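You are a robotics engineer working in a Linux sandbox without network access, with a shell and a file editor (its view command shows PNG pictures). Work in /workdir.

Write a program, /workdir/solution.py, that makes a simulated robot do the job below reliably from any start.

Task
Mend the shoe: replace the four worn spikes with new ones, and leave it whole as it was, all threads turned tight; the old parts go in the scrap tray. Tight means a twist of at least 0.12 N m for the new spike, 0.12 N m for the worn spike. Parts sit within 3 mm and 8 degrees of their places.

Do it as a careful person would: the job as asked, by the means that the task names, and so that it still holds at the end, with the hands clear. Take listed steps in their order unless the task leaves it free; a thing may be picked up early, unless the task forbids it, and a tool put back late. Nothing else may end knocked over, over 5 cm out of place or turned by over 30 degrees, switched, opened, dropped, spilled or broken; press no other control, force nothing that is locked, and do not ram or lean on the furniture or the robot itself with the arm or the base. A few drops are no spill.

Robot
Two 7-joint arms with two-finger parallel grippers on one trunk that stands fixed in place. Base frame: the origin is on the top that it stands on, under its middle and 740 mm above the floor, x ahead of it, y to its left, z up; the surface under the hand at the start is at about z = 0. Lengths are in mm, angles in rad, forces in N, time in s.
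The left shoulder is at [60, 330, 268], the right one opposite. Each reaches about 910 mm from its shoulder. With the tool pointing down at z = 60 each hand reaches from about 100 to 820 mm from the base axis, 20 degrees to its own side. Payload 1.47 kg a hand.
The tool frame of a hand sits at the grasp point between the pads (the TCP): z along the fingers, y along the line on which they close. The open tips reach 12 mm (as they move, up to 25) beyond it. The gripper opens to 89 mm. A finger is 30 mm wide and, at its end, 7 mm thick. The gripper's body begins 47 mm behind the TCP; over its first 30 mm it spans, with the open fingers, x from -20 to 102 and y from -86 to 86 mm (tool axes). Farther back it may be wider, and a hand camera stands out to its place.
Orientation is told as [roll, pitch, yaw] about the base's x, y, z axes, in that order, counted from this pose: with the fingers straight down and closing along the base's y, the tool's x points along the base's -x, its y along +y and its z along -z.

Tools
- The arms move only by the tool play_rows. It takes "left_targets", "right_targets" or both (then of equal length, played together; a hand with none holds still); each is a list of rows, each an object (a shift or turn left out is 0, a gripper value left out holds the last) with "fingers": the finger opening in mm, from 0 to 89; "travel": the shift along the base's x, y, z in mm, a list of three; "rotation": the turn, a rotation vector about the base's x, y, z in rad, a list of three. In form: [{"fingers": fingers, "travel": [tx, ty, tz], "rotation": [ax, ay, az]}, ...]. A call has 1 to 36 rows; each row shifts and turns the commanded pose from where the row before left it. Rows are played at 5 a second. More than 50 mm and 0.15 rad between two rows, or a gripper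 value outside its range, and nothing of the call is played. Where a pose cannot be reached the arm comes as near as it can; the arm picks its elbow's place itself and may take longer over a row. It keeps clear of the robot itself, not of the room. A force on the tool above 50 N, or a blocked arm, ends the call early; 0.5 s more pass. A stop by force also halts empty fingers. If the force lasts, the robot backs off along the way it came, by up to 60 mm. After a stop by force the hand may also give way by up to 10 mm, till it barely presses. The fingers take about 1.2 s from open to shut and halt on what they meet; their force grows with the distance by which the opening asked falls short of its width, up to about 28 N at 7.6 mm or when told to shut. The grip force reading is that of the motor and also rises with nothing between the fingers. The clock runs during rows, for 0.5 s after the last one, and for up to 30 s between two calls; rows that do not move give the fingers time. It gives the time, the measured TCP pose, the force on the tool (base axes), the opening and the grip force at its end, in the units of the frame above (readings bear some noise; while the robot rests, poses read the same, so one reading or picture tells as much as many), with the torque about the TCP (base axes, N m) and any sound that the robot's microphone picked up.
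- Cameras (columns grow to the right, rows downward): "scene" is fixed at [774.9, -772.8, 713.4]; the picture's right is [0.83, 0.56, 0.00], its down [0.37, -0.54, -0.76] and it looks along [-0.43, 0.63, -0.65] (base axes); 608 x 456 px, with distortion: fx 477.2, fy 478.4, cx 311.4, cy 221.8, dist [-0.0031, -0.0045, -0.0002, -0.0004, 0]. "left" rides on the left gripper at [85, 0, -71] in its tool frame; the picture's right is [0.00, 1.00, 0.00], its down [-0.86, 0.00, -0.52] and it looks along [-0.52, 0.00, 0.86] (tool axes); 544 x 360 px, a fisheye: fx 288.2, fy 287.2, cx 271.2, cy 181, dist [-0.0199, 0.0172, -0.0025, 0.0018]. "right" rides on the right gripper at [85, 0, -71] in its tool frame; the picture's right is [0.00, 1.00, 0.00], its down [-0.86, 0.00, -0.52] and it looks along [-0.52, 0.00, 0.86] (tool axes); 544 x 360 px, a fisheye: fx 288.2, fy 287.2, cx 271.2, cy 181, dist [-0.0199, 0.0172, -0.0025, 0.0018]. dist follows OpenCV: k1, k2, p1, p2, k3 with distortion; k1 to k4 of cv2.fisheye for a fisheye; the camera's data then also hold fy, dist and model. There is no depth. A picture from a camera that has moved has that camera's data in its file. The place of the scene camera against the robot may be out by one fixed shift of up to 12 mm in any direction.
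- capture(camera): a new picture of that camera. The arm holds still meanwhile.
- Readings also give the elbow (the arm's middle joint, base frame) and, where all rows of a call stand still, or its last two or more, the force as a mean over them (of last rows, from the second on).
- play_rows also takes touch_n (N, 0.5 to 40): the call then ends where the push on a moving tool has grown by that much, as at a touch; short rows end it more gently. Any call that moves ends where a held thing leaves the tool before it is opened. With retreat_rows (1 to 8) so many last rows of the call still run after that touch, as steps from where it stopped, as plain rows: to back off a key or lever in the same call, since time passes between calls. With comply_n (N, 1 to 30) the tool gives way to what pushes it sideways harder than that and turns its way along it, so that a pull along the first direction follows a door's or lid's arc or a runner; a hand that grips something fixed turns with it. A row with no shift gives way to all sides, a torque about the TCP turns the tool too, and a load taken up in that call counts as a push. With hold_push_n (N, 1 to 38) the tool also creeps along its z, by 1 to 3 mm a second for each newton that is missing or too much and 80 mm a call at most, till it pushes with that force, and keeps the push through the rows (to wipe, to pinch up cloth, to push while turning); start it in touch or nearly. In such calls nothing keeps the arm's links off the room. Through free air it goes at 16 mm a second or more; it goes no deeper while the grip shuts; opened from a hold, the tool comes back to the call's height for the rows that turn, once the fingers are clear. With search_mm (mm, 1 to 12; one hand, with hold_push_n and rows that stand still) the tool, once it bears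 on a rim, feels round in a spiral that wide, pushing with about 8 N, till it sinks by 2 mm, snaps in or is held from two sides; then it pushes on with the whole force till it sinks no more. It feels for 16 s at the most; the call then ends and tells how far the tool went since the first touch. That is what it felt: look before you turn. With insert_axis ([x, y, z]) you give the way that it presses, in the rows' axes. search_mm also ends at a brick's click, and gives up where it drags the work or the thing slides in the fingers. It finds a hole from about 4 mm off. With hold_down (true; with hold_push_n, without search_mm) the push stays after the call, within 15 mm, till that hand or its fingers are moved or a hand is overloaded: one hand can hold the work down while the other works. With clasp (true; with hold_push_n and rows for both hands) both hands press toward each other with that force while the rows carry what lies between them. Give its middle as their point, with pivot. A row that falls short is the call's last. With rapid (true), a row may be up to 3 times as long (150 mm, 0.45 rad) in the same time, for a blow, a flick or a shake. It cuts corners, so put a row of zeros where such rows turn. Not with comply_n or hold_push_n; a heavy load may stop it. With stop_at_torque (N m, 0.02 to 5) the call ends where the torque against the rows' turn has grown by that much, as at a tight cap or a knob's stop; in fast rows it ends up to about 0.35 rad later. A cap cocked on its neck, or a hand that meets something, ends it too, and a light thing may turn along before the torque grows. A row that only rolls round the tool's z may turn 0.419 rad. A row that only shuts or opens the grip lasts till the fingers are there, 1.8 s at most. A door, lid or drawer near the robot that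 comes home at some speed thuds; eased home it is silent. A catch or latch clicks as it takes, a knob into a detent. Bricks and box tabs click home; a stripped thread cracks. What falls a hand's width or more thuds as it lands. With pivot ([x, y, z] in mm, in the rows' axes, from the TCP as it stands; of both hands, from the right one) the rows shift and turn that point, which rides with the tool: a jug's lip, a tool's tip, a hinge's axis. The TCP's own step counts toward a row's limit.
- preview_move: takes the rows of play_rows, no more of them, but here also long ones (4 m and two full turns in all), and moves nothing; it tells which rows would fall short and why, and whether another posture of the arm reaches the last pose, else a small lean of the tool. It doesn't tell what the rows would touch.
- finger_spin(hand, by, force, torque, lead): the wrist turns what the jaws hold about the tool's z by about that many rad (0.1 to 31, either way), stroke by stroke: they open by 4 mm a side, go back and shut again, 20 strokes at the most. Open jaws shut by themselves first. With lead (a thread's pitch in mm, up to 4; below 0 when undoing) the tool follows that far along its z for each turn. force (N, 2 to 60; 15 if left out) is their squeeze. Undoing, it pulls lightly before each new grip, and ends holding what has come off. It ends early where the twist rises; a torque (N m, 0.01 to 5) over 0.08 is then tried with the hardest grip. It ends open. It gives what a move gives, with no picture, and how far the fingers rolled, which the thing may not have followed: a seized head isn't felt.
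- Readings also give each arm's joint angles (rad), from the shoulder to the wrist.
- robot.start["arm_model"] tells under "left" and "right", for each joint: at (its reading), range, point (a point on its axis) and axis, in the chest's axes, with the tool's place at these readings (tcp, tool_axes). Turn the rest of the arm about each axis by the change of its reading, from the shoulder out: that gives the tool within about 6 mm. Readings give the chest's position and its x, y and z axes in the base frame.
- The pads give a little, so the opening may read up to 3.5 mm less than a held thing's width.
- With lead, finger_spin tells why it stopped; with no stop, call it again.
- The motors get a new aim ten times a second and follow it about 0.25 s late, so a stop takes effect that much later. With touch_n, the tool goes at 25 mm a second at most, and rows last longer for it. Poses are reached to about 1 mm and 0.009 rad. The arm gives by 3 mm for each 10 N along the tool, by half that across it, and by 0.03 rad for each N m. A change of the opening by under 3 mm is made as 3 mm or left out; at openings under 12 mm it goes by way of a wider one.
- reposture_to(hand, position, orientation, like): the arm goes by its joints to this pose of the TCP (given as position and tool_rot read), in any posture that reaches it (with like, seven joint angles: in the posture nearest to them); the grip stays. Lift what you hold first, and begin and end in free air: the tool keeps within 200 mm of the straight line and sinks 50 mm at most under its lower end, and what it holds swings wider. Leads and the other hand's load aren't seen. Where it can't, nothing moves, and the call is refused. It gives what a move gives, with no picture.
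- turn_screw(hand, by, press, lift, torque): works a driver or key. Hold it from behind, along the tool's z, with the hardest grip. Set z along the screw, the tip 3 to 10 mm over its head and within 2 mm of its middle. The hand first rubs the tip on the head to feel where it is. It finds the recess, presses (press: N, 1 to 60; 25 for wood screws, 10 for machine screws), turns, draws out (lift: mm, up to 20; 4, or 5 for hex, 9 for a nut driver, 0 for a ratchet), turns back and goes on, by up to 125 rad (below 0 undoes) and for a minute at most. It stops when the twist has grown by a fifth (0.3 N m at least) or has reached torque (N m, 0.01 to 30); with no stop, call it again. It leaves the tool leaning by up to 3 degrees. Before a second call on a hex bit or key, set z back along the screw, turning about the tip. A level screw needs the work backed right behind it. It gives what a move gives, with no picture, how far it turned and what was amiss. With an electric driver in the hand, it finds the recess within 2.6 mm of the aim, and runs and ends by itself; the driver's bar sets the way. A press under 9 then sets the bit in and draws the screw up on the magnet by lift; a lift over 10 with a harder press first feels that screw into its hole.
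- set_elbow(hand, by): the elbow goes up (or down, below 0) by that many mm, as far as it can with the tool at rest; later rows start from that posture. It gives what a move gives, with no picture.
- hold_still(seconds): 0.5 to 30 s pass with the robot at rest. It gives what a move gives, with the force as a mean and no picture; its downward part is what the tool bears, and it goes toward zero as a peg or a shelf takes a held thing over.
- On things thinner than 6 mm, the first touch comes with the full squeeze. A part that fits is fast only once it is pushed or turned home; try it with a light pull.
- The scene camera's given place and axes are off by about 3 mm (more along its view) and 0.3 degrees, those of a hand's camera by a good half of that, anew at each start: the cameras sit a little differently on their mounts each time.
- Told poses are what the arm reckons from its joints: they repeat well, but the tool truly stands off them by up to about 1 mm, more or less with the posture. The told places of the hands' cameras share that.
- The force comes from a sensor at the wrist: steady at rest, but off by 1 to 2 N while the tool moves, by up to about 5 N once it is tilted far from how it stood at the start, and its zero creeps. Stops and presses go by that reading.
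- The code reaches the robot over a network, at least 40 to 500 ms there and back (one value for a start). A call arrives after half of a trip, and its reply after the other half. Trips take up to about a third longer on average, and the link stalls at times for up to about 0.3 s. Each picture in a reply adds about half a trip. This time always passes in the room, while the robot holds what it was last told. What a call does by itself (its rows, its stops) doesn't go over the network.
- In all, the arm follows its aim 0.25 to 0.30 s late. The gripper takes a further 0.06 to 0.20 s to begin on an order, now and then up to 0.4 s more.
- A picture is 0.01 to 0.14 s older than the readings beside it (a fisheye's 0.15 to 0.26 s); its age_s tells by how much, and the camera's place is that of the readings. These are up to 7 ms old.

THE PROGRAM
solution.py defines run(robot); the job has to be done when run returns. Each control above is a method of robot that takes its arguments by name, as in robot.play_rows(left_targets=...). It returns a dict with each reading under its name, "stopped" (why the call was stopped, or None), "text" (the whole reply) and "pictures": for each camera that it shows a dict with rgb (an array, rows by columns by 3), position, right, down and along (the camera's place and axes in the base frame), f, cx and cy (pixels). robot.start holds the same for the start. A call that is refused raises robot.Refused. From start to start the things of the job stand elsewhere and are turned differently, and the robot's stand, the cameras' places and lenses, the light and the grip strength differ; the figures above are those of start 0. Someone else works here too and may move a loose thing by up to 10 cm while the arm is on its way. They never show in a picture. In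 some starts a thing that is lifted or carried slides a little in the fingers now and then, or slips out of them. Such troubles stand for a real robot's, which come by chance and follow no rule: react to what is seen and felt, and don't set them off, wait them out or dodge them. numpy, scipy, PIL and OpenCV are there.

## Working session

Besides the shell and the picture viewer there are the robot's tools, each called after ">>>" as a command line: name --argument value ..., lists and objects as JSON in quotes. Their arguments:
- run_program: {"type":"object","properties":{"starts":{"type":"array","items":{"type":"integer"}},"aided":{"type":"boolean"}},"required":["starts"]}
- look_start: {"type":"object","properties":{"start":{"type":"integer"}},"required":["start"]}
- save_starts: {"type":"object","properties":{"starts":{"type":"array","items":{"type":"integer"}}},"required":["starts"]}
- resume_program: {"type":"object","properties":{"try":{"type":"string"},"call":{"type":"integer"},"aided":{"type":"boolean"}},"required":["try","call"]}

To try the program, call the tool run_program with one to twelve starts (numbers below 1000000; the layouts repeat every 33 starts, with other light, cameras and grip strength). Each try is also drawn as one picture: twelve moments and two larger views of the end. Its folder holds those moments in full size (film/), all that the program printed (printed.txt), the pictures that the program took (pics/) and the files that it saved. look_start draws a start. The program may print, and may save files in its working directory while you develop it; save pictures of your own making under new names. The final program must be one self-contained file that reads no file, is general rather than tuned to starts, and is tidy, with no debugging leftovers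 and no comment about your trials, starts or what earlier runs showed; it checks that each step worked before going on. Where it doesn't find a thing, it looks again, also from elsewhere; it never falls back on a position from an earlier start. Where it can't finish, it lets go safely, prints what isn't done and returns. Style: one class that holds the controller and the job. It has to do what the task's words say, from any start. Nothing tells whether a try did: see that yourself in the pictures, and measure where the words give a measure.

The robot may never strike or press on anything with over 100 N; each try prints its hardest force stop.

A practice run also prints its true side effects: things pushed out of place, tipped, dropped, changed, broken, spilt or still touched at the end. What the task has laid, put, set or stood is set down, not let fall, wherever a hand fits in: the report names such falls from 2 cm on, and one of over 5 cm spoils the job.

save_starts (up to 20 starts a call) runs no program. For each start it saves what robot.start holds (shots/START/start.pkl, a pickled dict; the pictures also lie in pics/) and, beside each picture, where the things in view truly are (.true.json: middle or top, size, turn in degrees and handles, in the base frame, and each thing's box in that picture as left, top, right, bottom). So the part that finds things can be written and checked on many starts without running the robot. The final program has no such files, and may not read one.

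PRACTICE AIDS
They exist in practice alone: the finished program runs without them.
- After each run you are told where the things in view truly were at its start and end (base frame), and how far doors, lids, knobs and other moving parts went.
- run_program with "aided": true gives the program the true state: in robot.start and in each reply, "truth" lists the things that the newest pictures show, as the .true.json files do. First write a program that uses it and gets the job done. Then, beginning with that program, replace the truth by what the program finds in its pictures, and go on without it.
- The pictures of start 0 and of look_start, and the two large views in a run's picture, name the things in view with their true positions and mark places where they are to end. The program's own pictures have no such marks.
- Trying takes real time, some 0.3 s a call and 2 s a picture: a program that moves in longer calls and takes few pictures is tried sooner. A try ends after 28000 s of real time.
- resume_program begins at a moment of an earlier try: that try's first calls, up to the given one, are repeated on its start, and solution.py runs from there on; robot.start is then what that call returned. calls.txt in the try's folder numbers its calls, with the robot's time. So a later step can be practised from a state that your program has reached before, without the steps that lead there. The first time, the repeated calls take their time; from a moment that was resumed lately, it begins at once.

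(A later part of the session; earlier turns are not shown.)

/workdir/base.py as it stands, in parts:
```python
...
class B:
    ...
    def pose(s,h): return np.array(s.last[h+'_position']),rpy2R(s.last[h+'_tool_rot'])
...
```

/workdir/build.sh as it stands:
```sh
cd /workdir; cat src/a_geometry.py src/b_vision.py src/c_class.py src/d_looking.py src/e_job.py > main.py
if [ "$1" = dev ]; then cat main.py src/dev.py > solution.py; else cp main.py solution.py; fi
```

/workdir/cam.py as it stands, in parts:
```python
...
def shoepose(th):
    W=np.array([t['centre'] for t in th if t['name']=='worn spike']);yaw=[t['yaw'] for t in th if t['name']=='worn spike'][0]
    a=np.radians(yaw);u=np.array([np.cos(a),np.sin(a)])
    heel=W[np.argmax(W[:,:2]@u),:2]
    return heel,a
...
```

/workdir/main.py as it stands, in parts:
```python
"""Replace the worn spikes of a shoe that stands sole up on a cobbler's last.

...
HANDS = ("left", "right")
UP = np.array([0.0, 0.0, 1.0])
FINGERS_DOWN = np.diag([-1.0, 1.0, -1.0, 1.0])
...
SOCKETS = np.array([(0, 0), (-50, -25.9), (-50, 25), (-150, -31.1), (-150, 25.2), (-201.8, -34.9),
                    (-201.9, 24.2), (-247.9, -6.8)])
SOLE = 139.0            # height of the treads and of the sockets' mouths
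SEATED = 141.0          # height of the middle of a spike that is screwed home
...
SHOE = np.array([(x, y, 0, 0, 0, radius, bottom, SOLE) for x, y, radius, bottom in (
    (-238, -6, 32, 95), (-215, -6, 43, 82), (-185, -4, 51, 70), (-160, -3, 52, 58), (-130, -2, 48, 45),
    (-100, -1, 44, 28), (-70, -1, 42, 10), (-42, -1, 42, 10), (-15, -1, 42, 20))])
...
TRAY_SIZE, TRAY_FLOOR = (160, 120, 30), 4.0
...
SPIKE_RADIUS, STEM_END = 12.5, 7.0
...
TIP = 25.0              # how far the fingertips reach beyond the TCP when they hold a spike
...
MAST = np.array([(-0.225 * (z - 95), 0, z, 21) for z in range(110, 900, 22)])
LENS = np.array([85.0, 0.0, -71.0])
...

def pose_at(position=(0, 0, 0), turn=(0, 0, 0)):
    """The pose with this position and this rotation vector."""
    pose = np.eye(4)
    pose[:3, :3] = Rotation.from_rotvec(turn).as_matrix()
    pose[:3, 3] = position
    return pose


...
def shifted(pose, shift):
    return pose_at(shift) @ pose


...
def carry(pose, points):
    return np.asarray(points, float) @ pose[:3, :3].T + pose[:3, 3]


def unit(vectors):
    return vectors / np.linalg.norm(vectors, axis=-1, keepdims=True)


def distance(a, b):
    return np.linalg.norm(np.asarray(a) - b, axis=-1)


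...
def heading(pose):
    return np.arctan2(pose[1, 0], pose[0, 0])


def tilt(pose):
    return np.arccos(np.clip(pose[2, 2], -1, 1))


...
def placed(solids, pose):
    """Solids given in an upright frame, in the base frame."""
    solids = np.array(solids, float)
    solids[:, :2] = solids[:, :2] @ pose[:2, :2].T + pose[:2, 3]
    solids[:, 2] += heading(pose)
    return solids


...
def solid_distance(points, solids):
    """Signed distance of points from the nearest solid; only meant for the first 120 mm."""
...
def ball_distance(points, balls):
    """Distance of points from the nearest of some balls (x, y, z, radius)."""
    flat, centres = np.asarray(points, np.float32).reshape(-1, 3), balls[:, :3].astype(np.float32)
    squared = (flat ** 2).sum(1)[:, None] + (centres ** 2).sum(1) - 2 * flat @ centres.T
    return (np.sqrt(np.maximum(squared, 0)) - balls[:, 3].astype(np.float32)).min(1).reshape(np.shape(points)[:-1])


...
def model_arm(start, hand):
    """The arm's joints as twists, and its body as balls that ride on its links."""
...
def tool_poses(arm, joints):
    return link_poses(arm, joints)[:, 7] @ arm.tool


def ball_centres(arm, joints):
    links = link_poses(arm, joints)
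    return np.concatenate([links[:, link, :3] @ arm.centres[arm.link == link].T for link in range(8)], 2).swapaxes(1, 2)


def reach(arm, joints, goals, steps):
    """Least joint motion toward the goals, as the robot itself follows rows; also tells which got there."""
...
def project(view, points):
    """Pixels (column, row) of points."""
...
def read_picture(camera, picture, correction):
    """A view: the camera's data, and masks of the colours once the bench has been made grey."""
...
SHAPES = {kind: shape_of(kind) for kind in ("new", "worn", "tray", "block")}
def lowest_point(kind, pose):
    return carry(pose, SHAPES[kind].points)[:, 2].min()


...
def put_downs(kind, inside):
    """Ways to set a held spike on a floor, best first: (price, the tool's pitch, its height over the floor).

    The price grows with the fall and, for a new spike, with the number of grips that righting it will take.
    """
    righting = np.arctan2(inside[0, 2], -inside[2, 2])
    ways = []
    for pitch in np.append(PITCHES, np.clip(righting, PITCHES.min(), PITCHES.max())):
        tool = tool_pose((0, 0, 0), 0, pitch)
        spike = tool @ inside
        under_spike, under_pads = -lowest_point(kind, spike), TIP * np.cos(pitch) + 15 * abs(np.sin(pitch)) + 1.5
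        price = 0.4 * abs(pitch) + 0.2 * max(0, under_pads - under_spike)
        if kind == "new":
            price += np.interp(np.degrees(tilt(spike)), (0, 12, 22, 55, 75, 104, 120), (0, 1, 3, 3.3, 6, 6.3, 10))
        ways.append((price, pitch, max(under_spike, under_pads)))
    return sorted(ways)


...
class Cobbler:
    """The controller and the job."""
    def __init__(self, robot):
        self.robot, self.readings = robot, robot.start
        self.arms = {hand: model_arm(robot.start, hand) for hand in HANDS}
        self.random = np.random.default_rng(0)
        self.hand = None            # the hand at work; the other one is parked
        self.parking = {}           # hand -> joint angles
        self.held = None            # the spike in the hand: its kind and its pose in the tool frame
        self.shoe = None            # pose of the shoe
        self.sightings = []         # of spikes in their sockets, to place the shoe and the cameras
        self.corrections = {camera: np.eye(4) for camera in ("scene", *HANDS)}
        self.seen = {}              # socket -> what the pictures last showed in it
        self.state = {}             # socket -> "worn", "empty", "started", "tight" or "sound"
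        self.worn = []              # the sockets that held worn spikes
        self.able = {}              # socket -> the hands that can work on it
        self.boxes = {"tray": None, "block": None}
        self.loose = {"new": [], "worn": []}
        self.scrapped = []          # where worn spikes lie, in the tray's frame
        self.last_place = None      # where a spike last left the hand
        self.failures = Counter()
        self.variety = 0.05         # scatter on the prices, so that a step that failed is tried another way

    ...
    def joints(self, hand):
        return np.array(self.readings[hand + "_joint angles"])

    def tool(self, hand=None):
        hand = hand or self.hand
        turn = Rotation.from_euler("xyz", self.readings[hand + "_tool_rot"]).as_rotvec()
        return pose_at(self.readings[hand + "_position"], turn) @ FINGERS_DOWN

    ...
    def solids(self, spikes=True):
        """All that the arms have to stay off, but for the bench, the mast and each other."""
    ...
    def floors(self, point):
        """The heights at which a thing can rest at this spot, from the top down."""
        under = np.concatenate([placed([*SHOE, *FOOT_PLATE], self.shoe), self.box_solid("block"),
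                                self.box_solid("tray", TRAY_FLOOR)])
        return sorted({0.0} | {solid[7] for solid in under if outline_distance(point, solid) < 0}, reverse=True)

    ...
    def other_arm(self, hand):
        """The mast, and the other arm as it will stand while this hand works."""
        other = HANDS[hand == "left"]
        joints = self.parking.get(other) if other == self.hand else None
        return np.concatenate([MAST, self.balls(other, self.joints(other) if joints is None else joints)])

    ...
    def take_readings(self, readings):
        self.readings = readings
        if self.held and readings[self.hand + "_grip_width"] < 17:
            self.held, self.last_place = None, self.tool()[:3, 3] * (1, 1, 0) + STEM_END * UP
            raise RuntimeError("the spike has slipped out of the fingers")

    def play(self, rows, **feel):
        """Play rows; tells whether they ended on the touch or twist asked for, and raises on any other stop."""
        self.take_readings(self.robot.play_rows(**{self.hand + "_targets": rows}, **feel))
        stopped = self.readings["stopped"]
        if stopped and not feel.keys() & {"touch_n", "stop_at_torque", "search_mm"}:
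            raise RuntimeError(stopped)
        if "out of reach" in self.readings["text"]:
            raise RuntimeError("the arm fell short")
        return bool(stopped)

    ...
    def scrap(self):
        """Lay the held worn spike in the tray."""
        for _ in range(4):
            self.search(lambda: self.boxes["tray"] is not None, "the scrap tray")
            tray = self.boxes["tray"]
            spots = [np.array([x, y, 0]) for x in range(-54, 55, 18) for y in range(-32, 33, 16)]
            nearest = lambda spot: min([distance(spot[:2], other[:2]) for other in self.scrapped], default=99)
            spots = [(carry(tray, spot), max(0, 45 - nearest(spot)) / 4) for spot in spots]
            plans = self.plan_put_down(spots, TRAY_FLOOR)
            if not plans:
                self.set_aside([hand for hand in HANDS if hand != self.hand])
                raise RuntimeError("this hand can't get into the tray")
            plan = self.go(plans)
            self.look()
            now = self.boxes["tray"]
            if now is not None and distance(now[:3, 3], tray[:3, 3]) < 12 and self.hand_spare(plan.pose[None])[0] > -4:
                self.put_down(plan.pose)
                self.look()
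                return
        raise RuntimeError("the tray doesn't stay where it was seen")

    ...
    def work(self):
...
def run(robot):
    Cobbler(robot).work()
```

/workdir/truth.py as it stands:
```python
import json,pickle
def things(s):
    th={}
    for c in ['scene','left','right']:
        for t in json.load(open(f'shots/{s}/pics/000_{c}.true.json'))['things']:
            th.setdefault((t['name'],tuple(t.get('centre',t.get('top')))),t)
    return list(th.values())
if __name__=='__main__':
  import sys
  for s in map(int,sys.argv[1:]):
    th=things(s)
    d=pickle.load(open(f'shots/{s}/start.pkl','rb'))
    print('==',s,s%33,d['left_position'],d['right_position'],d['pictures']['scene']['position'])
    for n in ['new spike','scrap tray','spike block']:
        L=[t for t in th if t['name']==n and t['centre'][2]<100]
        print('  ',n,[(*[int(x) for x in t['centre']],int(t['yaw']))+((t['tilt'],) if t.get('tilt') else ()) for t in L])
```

```bash
cd /workdir && cat > mock.py <<'E'
"""Kinematic stand-in for the robot: logic and planner tests only."""
import sys,pickle,time,os,traceback,numpy as np,cv2
import main as M
from main import *
from cam import shoepose
from truth import things
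np.set_printoptions(precision=2,suppress=True,linewidth=160)
M.time=Record(sleep=lambda s:None)
class Refused(Exception): pass
class Mock:
    Refused=Refused
    def __init__(s,n,slip=0,moves=0,seed=0):
        s.rng=np.random.default_rng(seed); s.slip=slip; s.moves=moves
        s.start=pickle.load(open(f'shots/{n}/start.pkl','rb')); th=things(n); o,a=shoepose(th)
        s.shoe=pose_at((*o,0),a*UP); s.arms={h:model_arm(s.start,h) for h in HANDS}
        s.q={h:np.array(s.start[h+'_joint angles']) for h in HANDS}; s.w=dict.fromkeys(HANDS,88.8); s.t=0; s.calls=0; s.pics=0
        s.spikes=[]
        for t in th:
            if t['name'] in('new spike','worn spike'):
                c=np.array(t['centre'],float); k=t['name'].split()[0]
                P=pose_at(c,np.radians(t['yaw'])*UP)@pose_at(turn=(np.radians(t.get('tilt',0)),0,0))
                if c[2]>100:
                    i=int(np.argmin(distance(carry(s.shoe,np.c_[SOCKETS,np.zeros(8)])[:,:2],c[:2])))
                    P[:3,3]=carry(s.shoe,(*SOCKETS[i],SEATED)); s.spikes.append(Record(kind=k,pose=P,socket=i,turn=7.,held=None,orig=True))
                else:
                    P[2,3]-=lowest_point(k,P); s.spikes.append(Record(kind=k,pose=P,socket=None,turn=0,held=None,orig=False))
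        g=lambda nm,d:next((pose_at(t['centre'],np.radians(t['yaw'])*UP) for t in th if t['name']==nm),s.shoe@pose_at(d))
        s.box={'tray':g('scrap tray',(-326,-4,15)),'block':g('spike block',(133,-3,8))}
        s.c=Cobbler(s); s.c.shoe=s.shoe; s.c.boxes=s.box; s.minspare=99; s.falls=[]
        s.start=dict(s.start); s.start['pictures']={c:s.render(c,p) for c,p in s.start['pictures'].items()}
    def tool(s,h): return tool_poses(s.arms[h],s.q[h][None])[0]
    def reply(s,stopped=None,text=''):
        r={'stopped':stopped,'text':text,'time':s.t}; s.calls+=1
        for h in HANDS:
            T=s.tool(h); r[h+'_position']=T[:3,3].tolist(); r[h+'_tool_rot']=Rotation.from_matrix((T@FINGERS_DOWN)[:3,:3]).as_euler('xyz').tolist()
            r[h+'_joint angles']=s.q[h].tolist(); r[h+'_grip_width']=s.w[h]; r[h+'_force']=[0,0,0]; r[h+'_torque']=[0,0,0]
        return r
    def render(s,cam,p=None):
        p=dict(p or s.start['pictures'][cam])
        if cam!='scene':
            T=s.tool(cam); p['position']=carry(T,LENS); p['right']=T[:3,:3]@(0,1,0); p['down']=T[:3,:3]@unit(np.array([-.857,0,-.515])); p['along']=T[:3,:3]@unit(np.array([-.515,0,.857]))
        v=read_picture(cam,dict(p,rgb=np.full_like(p['rgb'],128)),np.eye(4)); o=v.pose[:3,3]; F=3
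        im=np.full((v.size[1]*F,v.size[0]*F,3),128,np.uint8); items=[]
        def poly(pts,col,d):
            if ((pts-o)@v.pose[:3,2]).min()>5: items.append((d,pts,col))
        for k,B in s.box.items(): poly(carry(B,SHAPES[k].points),(170,50,45) if k=='tray' else (170,135,95),1e5)
        for x,y,_,_,_,r,b,t in placed(SHOE,s.shoe):
            poly(np.array([(x+r*np.cos(a),y+r*np.sin(a),z) for a in np.arange(16)*np.pi/8 for z in(b,t)]),(50,50,52),9000)
        for sp in s.spikes:
            col=(230,105,50) if sp.kind=='new' else (140,116,85); sh=SHAPES[sp.kind]; pts=carry(sp.pose,sh.points)
            d=distance(sp.pose[:3,3],o)+(10000 if sp.pose[2,3]<100 and not sp.held else 0)
            for part in sh.parts: poly(pts[part],col,d)
            if (o-sp.pose[:3,3])@sp.pose[:3,2]<0: poly(pts[sh.stem],(150,150,150),d-.1)
        for b in np.concatenate([MAST]+[np.c_[ball_centres(s.arms[h],s.q[h][None])[0],s.arms[h].radius] for h in HANDS]):
            if distance(b[:3],o)>b[3]+25:
                w=unit(b[:3]-o); u=unit(np.cross(w,(.3,.5,.8))); n=np.cross(w,u)
                poly(np.array([b[:3]+.9*b[3]*(np.cos(a)*u+np.sin(a)*n) for a in np.arange(12)*np.pi/6]),(30,30,30) if b[3]<26 else (235,235,235),distance(b[:3],o)+(0 if b[2]>100 else 10000))
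        for d,pts,col in sorted(items,key=lambda i:-i[0]):
            cv2.fillConvexPoly(im,cv2.convexHull(np.clip(((project(v,pts)+.5)*F-.5)*8,-1e6,1e6).astype(np.int32)),col,shift=3)
        p['rgb']=cv2.resize(im,v.size,interpolation=cv2.INTER_AREA); return p
    def capture(s,camera):
        s.t+=.5; s.pics+=1; p=s.render(camera)
        if os.environ.get('PICS'): cv2.imwrite(f'v/m{s.pics:03d}.png',p['rgb'][...,::-1])
        return {'pictures':{camera:p}}
    def check(s,h):
        s.c.readings=s.reply(); s.calls-=1; s.c.hand=h; a=s.arms[h]; C=ball_centres(a,s.q[h][None])[0]; m=a.link>=2
        big=m&(a.radius>10)
        d=(np.minimum(np.minimum(solid_distance(C,s.c.solids()),C[:,2]),ball_distance(C,s.c.other_arm(h)))-a.radius)[big].min()
        s.minspare=min(s.minspare,d)
    def inhand(s,h): return next((x for x in s.spikes if x.held and x.held[0]==h),None)
    def floor(s,p): return s.c.floors(p)[0]
    def drop(s,x,wild=False):
        x.held=None
        if x.socket is not None: return
        f=s.floor(x.pose[:3,3]); fall=lowest_point(x.kind,x.pose)-f
        if fall>8: s.falls.append(round(fall))
        t=tilt(x.pose); z=x.pose[:3,2]; ax=unit(np.cross(UP,z)+1e-9)
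        if wild: t=s.rng.uniform(0,np.pi); x.pose[:2,3]+=s.rng.normal(0,40,2); f=s.floor(x.pose[:3,3])
        new=0 if t<np.radians(22) else np.radians(51) if t<np.radians(75) else np.pi/2 if t<np.radians(115) else np.pi
        P=pose_at(turn=ax*(new-tilt(x.pose)))@x.pose; P[:3,3]=x.pose[:3,3]; P[2,3]+=f-lowest_point(x.kind,P); x.pose=P
    def carry_on(s,h):
        x=s.inhand(h)
        if x and x.socket is None:
            x.pose=s.tool(h)@x.held[1]
    def trouble(s,h):
        x=s.inhand(h)
        if x and x.socket is None and s.rng.random()<s.slip: s.w[h]=0; s.drop(x,True); print('   [slip]',x.kind,x.pose[:3,3],np.degrees(tilt(x.pose)))
        if s.moves and s.rng.random()<.05:
            s.moves-=1; x=s.rng.choice([x for x in s.spikes if x.socket is None and not x.held and x.kind=='new'] or [None])
            for _ in range(50):
                if x is None: break
                p=x.pose[:3,3]+np.append(s.rng.uniform(-70,70,2),0)
                if solid_distance(p[None],s.c.solids())[0]>30: x.pose[:3,3]=p; print('   [moved]',p); break
    def reposture_to(s,hand,position,orientation,like):
        a,b=s.q[hand].copy(),np.array(like)+s.rng.normal(0,.008,7)
        b=reach(s.arms[hand],b[None],tool_poses(s.arms[hand],np.array([like])),4)[0][0]
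        for q in np.linspace(a,b,12): s.q[hand]=q; s.check(hand)
        s.t+=1+np.abs(b-a).max()/.85; s.carry_on(hand); s.trouble(hand); return s.reply()
    def contact(s,h,T):
        x=s.inhand(h)
        tips=carry(T,[(a,b*(s.w[h]/2+3.5),TIP) for a in(-15,0,15) for b in(1,-1)])
        if any(p[2]<s.floor(p)-.2 for p in tips): return True
        if x and x.socket is None:
            P=T@x.held[1]; return lowest_point(x.kind,P)<s.floor(P[:3,3])
        return False
    def play_rows(s,left_targets=None,right_targets=None,touch_n=None,stop_at_torque=None,hold_push_n=None,search_mm=None,pivot=None,**kw):
        h='left' if left_targets else 'right'; rows=left_targets or right_targets; s.t+=.8
        if len(rows)>36: raise Refused('too many rows')
        if search_mm:
            x=s.inhand(h); s.t+=4; stem=carry(x.pose,-STEM_END*UP); S=carry(s.shoe,np.c_[SOCKETS,np.full(8,SOLE)]); i=np.argmin(distance(S,stem))
            if distance(S[i,:2],stem[:2])<4.5:
                s.q[h]=reach(s.arms[h],s.q[h][None],shifted(s.tool(h),S[i]-stem-1.7*UP)[None],3)[0][0]; s.carry_on(h); x.socket=int(i); x.turn=0
            return s.reply('it sank')
        for row in rows:
            d,r=np.array(row.get('travel',(0,0,0)),float),np.array(row.get('rotation',(0,0,0)),float); s.t+=.2
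            if np.linalg.norm(d)>50 or np.linalg.norm(r)>(.419 if abs(r[2])>.99*np.linalg.norm(r) else .15): raise Refused('row too long')
            T=s.tool(h); G=pose_at(T[:3,3]+d,r)@shifted(T,-T[:3,3]); x=s.inhand(h)
            if x and x.socket is not None:
                x.turn-=r[2]
                if x.turn>6.7 and stop_at_torque and r[2]<0 and x.turn>6.55+2.4*stop_at_torque: x.turn=min(x.turn,7); return s.reply('torque')
                x.turn=min(x.turn,7)
                x.pose[:3,3]=carry(s.shoe,(*SOCKETS[x.socket],SEATED+(7-max(x.turn,0))*3/6.283))
                if d[2]>.9 and x.turn>.5: continue
                if d[2]>.9: x.socket=None; x.orig=False; x.held=(h,np.linalg.inv(T)@x.pose)
            elif touch_n and s.contact(h,G):
                for k in range(1,11):
                    G=shifted(T,d*k/10)
                    if s.contact(h,G): break
                s.q[h]=reach(s.arms[h],s.q[h][None],G[None],3)[0][0]; s.carry_on(h); return s.reply('touch')
            q,ok=reach(s.arms[h],s.q[h][None],G[None],4)
            if not ok[0] or np.any(q<s.arms[h].limits[0]) or np.any(q>s.arms[h].limits[1]): return s.reply(None,'out of reach')
            s.q[h]=q[0]; s.carry_on(h); s.check(h)
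            if 'fingers' in row:
                s.t+=.6; s.w[h]=row['fingers']
                if row['fingers']>26 and x: s.drop(x)
                elif row['fingers']<20:
                    for x in s.spikes:
                        I=np.linalg.inv(s.tool(h))@x.pose
                        if abs(I[0,3])<19 and abs(I[1,3])<6 and 5<I[2,3]<TIP+3: I[1,3]=0; x.held=(h,I); s.w[h]=24.4; break
        return s.reply()
    def verdict(s):
        ok=all(x.socket is not None and x.turn>6.8 if x.kind=='new' else x.socket is None and not x.held and s.floor(x.pose[:3,3])==TRAY_FLOOR for x in s.spikes)
        return '%s sim %.0fs calls %d pics %d minclear %.1f falls %s'%('OK ' if ok else 'BAD',s.t,s.calls,s.pics,s.minspare,s.falls)
if __name__=='__main__':
    import io,contextlib
    for n in map(int,sys.argv[1:]):
        m=Mock(n,float(os.environ.get('SLIP',0)),int(os.environ.get('MOVES',0)),n+int(os.environ.get('SEED',0))); t=time.time(); buf=io.StringIO()
        with contextlib.redirect_stdout(sys.stdout if os.environ.get('V') else buf):
            try: run(m)
            except Exception: traceback.print_exc(file=sys.stdout)
        print(n,m.verdict(),'cpu %.0fs'%(time.time()-t),flush=True)
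        for l in buf.getvalue().split('\n'):
            if l.startswith((' ','Not','Look','Trace')) or 'Error' in l: print('    ',l,flush=True)
E
sh build.sh; export OMP_NUM_THREADS=1; V=1 timeout 550 python mock.py 0
```

```text
Getting ready.
Unscrewing the worn spike in socket 1.
Laying worn spike 1 in the tray.
Fetching a new spike for socket 1.
Starting a new spike in socket 1.
Fetching a new spike for socket 1.
Starting a new spike in socket 1.
Unscrewing the worn spike in socket 5.
Laying worn spike 2 in the tray.
Fetching a new spike for socket 5.
  That failed: the spike isn't where it was seen.
Fetching a new spike for socket 5.
Starting a new spike in socket 5.
Fetching a new spike for socket 5.
Starting a new spike in socket 5.
Unscrewing the worn spike in socket 6.
Laying worn spike 3 in the tray.
Fetching a new spike for socket 6.
Starting a new spike in socket 6.
Unscrewing the worn spike in socket 8.
Laying worn spike 4 in the tray.
Fetching a new spike for socket 8.
  That failed: the spike isn't where it was seen.
Fetching a new spike for socket 8.
Starting a new spike in socket 8.
Checking the sole.
Done: 4 spikes replaced and tight, the worn ones are in the tray.
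0 OK  sim 687s calls 343 pics 42 minclear 12.8 falls [] cpu 31s
```

```bash
cd /workdir && cat > src/dev.py <<'E'


# ---- development wrapper ----
import pickle, traceback, inspect
np.set_printoptions(precision=2, suppress=True, linewidth=200)
LOG = open("log.txt", "w")
def log(*a): print(*a, file=LOG, flush=True)

class Tap:
    def __init__(s, robot):
        s.robot, s.start, s.Refused, s.n, s.pics = robot, robot.start, robot.Refused, 0, 0
        s.f = open("replies.pkl", "wb"); pickle.dump(dict(robot.start), s.f); s.truth = robot.start.get("truth"); s.time = 0
    def __getattr__(s, name):
        def call(**kw):
            s.n += 1
            who = ">".join([f.function for f in inspect.stack(0)[1:6] if f.function not in ("play", "attempt", "work", "wrapped_")][::-1][-3:])
            try:
                o = getattr(s.robot, name)(**kw)
            except s.Refused as e:
                log(s.n, who, name, "REFUSED", e); pickle.dump(("refused", str(e)), s.f); s.f.flush(); raise
            pickle.dump((name, kw, dict(o)), s.f); s.f.flush()
            if name == "capture":
                s.truth = o.get("truth"); log(s.n, who, "capture", kw["camera"]); return o
            h = kw.get("hand") or ("left" if "left_targets" in kw else "right")
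            rows = kw.get(h + "_targets")
            what = "" if rows is None else "%dx%s" % (len(rows), {k: np.round(v, 2).tolist() for k, v in rows[0].items() if np.any(np.abs(v) > 0.004) or k == "fingers"})
            extra = [l for l in o["text"].split("\n") if l and not l.startswith(("left_", "right_", "chest", "time", "right joints", "left joints", "truth"))]
            s.time = o["time"]
            log(s.n, who, h[0], what, {k: v for k, v in kw.items() if k not in ("hand", "position", "orientation", "like", h + "_targets")} or "",
                "t", o["time"], "p", o[h + "_position"], "r", o[h + "_tool_rot"], "F", o[h + "_force"], "Tz", o[h + "_torque"][2], "w", o[h + "_grip_width"],
                ("q %s" % o[h + "_joint angles"]) if rows is None else "", [e[:160] for e in extra] or "")
            return o
        return call

def near_truth(c, name, p):
    T = [t for t in (c.robot.truth or []) if t["name"] == name] if not isinstance(c.robot.truth, dict) else [t for t in c.robot.truth["things"] if t["name"] == name]
    if not T: return ""
    t = min(T, key=lambda t: distance(t["centre"], p))
    return "truth %s tilt %s err %s" % (t["centre"], t.get("tilt"), np.array(p) - t["centre"])

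def after(name, fn):
    old = getattr(Cobbler, name)
    def wrapped_(c, *a, **k):
        r = old(c, *a, **k); fn(c, r, *a); return r
    setattr(Cobbler, name, wrapped_)

after("study", lambda c, r, v: log("   shoe", c.shoe[:2, 3], "%.2f" % np.degrees(heading(c.shoe)), "".join((c.seen.get(k) or "-")[0] for k in range(8)), len(c.sightings),
      "tray", None if c.boxes["tray"] is None else (c.boxes["tray"][:2, 3], round(np.degrees(heading(c.boxes["tray"])))), "block", None if c.boxes["block"] is None else c.boxes["block"][:2, 3],
      "new", [p.round().tolist() for p in c.loose["new"]], "worn", [p.round().tolist() for p in c.loose["worn"]], "scr", len(c.scrapped)))
after("locate", lambda c, r, kind, near, views: log("   locate", len(views), r.pose[:3, 3], "tilt %.0f misfit %.3f floor %s" % (np.degrees(tilt(r.pose)), r.misfit, r.floor), near_truth(c, kind + " spike", r.pose[:3, 3])))
after("look_in_hand", lambda c, r: log("   inside", c.held.inside[:3, 3], "axis", c.held.inside[:3, 2], near_truth(c, "new spike", (c.tool() @ c.held.inside)[:3, 3])))
_attempt = Cobbler.attempt
def attempt(c, name, action):
    log("==", name); n = c.failures[name]; _attempt(c, name, action)
    if c.failures[name] > n: log("== FAILED")
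Cobbler.attempt = attempt
_print = print
def print(*a, **k):
    if k: return _print(*a, **k)
    _print(*a, file=LOG, flush=True)
    if not str(a[0]).endswith(tuple("%d." % i for i in range(9)) + ("tray.", "ready.", "sole.")) or str(a[0]).startswith(("Done", "Not", " ")): _print(*a)

def run(robot):
    tap = Tap(robot)
    try:
        Cobbler(tap).work()
    except Exception:
        traceback.print_exc(); log(traceback.format_exc())
    _print("sim time", tap.time, "calls", tap.n, "cpu %.0f" % time.process_time())
E
sh build.sh dev; export OMP_NUM_THREADS=1; mkdir -p m; cp main.py mock.py cam.py truth.py m/; ln -sfn ../shots m/shots; cd m; nohup python mock.py $(seq 1 32) > ../mock1.txt 2>&1 &
```

```text
(no output)
```

>>> run_program --starts '[0]' --aided true

```text
start 0: the program ran to its end; ended at 427 s after 225 calls; force stops 0; side effects: sp new7 is still touched; picture: runs/013_start0/film.png
truly, at the start (base frame, mm): new spike middle [659.0, -372.0, 7.0], turned 9.0 degrees; new spike middle [342.0, -323.0, 7.0], turned -84.0 degrees; new spike middle [344.0, -179.0, 141.0], turned -45.0 degrees; new spike middle [342.0, -255.0, 141.0], turned -45.0 degrees; new spike middle [435.0, -494.0, 7.0], turned -92.0 degrees; new spike middle [416.0, -322.0, 141.0], turned -45.0 degrees; new spike middle [452.0, -286.0, 141.0], turned -45.0 degrees; new spike middle [462.0, -214.0, 7.0], turned -110.0 degrees; worn spike middle [290.0, -168.0, 140.0], turned -45.0 degrees; worn spike middle [303.0, -221.0, 140.0], turned -45.0 degrees; worn spike middle [382.0, -215.0, 140.0], turned -45.0 degrees; worn spike middle [470.0, -339.0, 140.0], turned -45.0 degrees; scrap top [191.0, -64.0, 4.0], turned -45.0 degrees; spike block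 middle [562.0, -435.0, 8.0], turned -45.0 degrees; scrap tray middle [191.0, -64.0, 15.0], turned -45.0 degrees
truly, at the end (base frame, mm): new spike middle [659.0, -372.0, 7.0], turned 9.0 degrees; new spike middle [470.0, -339.0, 141.0], turned -19.0 degrees; new spike middle [344.0, -179.0, 141.0], turned -45.0 degrees; new spike middle [342.0, -255.0, 141.0], turned -45.0 degrees; new spike middle [435.0, -494.0, 7.0], turned -92.0 degrees; new spike middle [416.0, -322.0, 141.0], turned -45.0 degrees; new spike middle [452.0, -286.0, 141.0], turned -45.0 degrees; new spike middle [275.0, 82.0, 60.0], turned -107.0 degrees; worn spike middle [290.0, -168.0, 140.0], turned -45.0 degrees; worn spike middle [209.0, -99.0, 10.0], turned -30.0 degrees; worn spike middle [382.0, -215.0, 140.0], turned -45.0 degrees; worn spike middle [190.0, -58.0, 10.0], turned -16.0 degrees; scrap top [191.0, -63.0, 4.0], turned -45.0 degrees; scrap tray middle [191.0, -63.0, 15.0], turned -45.0 degrees; toe guards carton middle [382.0, 353.0, 28.0], turned -47.0 degrees; heel grips carton middle [269.0, 452.0, 28.0], turned -39.0 degrees
  That failed: no hand can get there.
  That failed: no hand can get there.
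  That failed: no hand can get there.
  That failed: no hand can get there.
  That failed: the spike met no floor.
  That failed: the spike met no floor.
  That failed: the spike met no floor.
  That failed: the spike met no floor.
  That failed: the spike met no floor.
  That failed: the spike met no floor.
Setting the spike down.
  That failed: the spike met no floor.
Setting the spike down.
  That failed: the spike met no floor.
Setting the spike down.
  That failed: the spike met no floor.
Setting the spike down.
  That failed: the spike met no floor.
Setting the spike down.
  That failed: the spike met no floor.
Setting the spike down.
  That failed: the spike met no floor.
  That failed: the spike met no floor.
Not done: socket 5 is worn; socket 6 is empty; socket 8 is worn; no new spike is seen in socket 1.
sim time 426.7 calls 225 cpu 23
```

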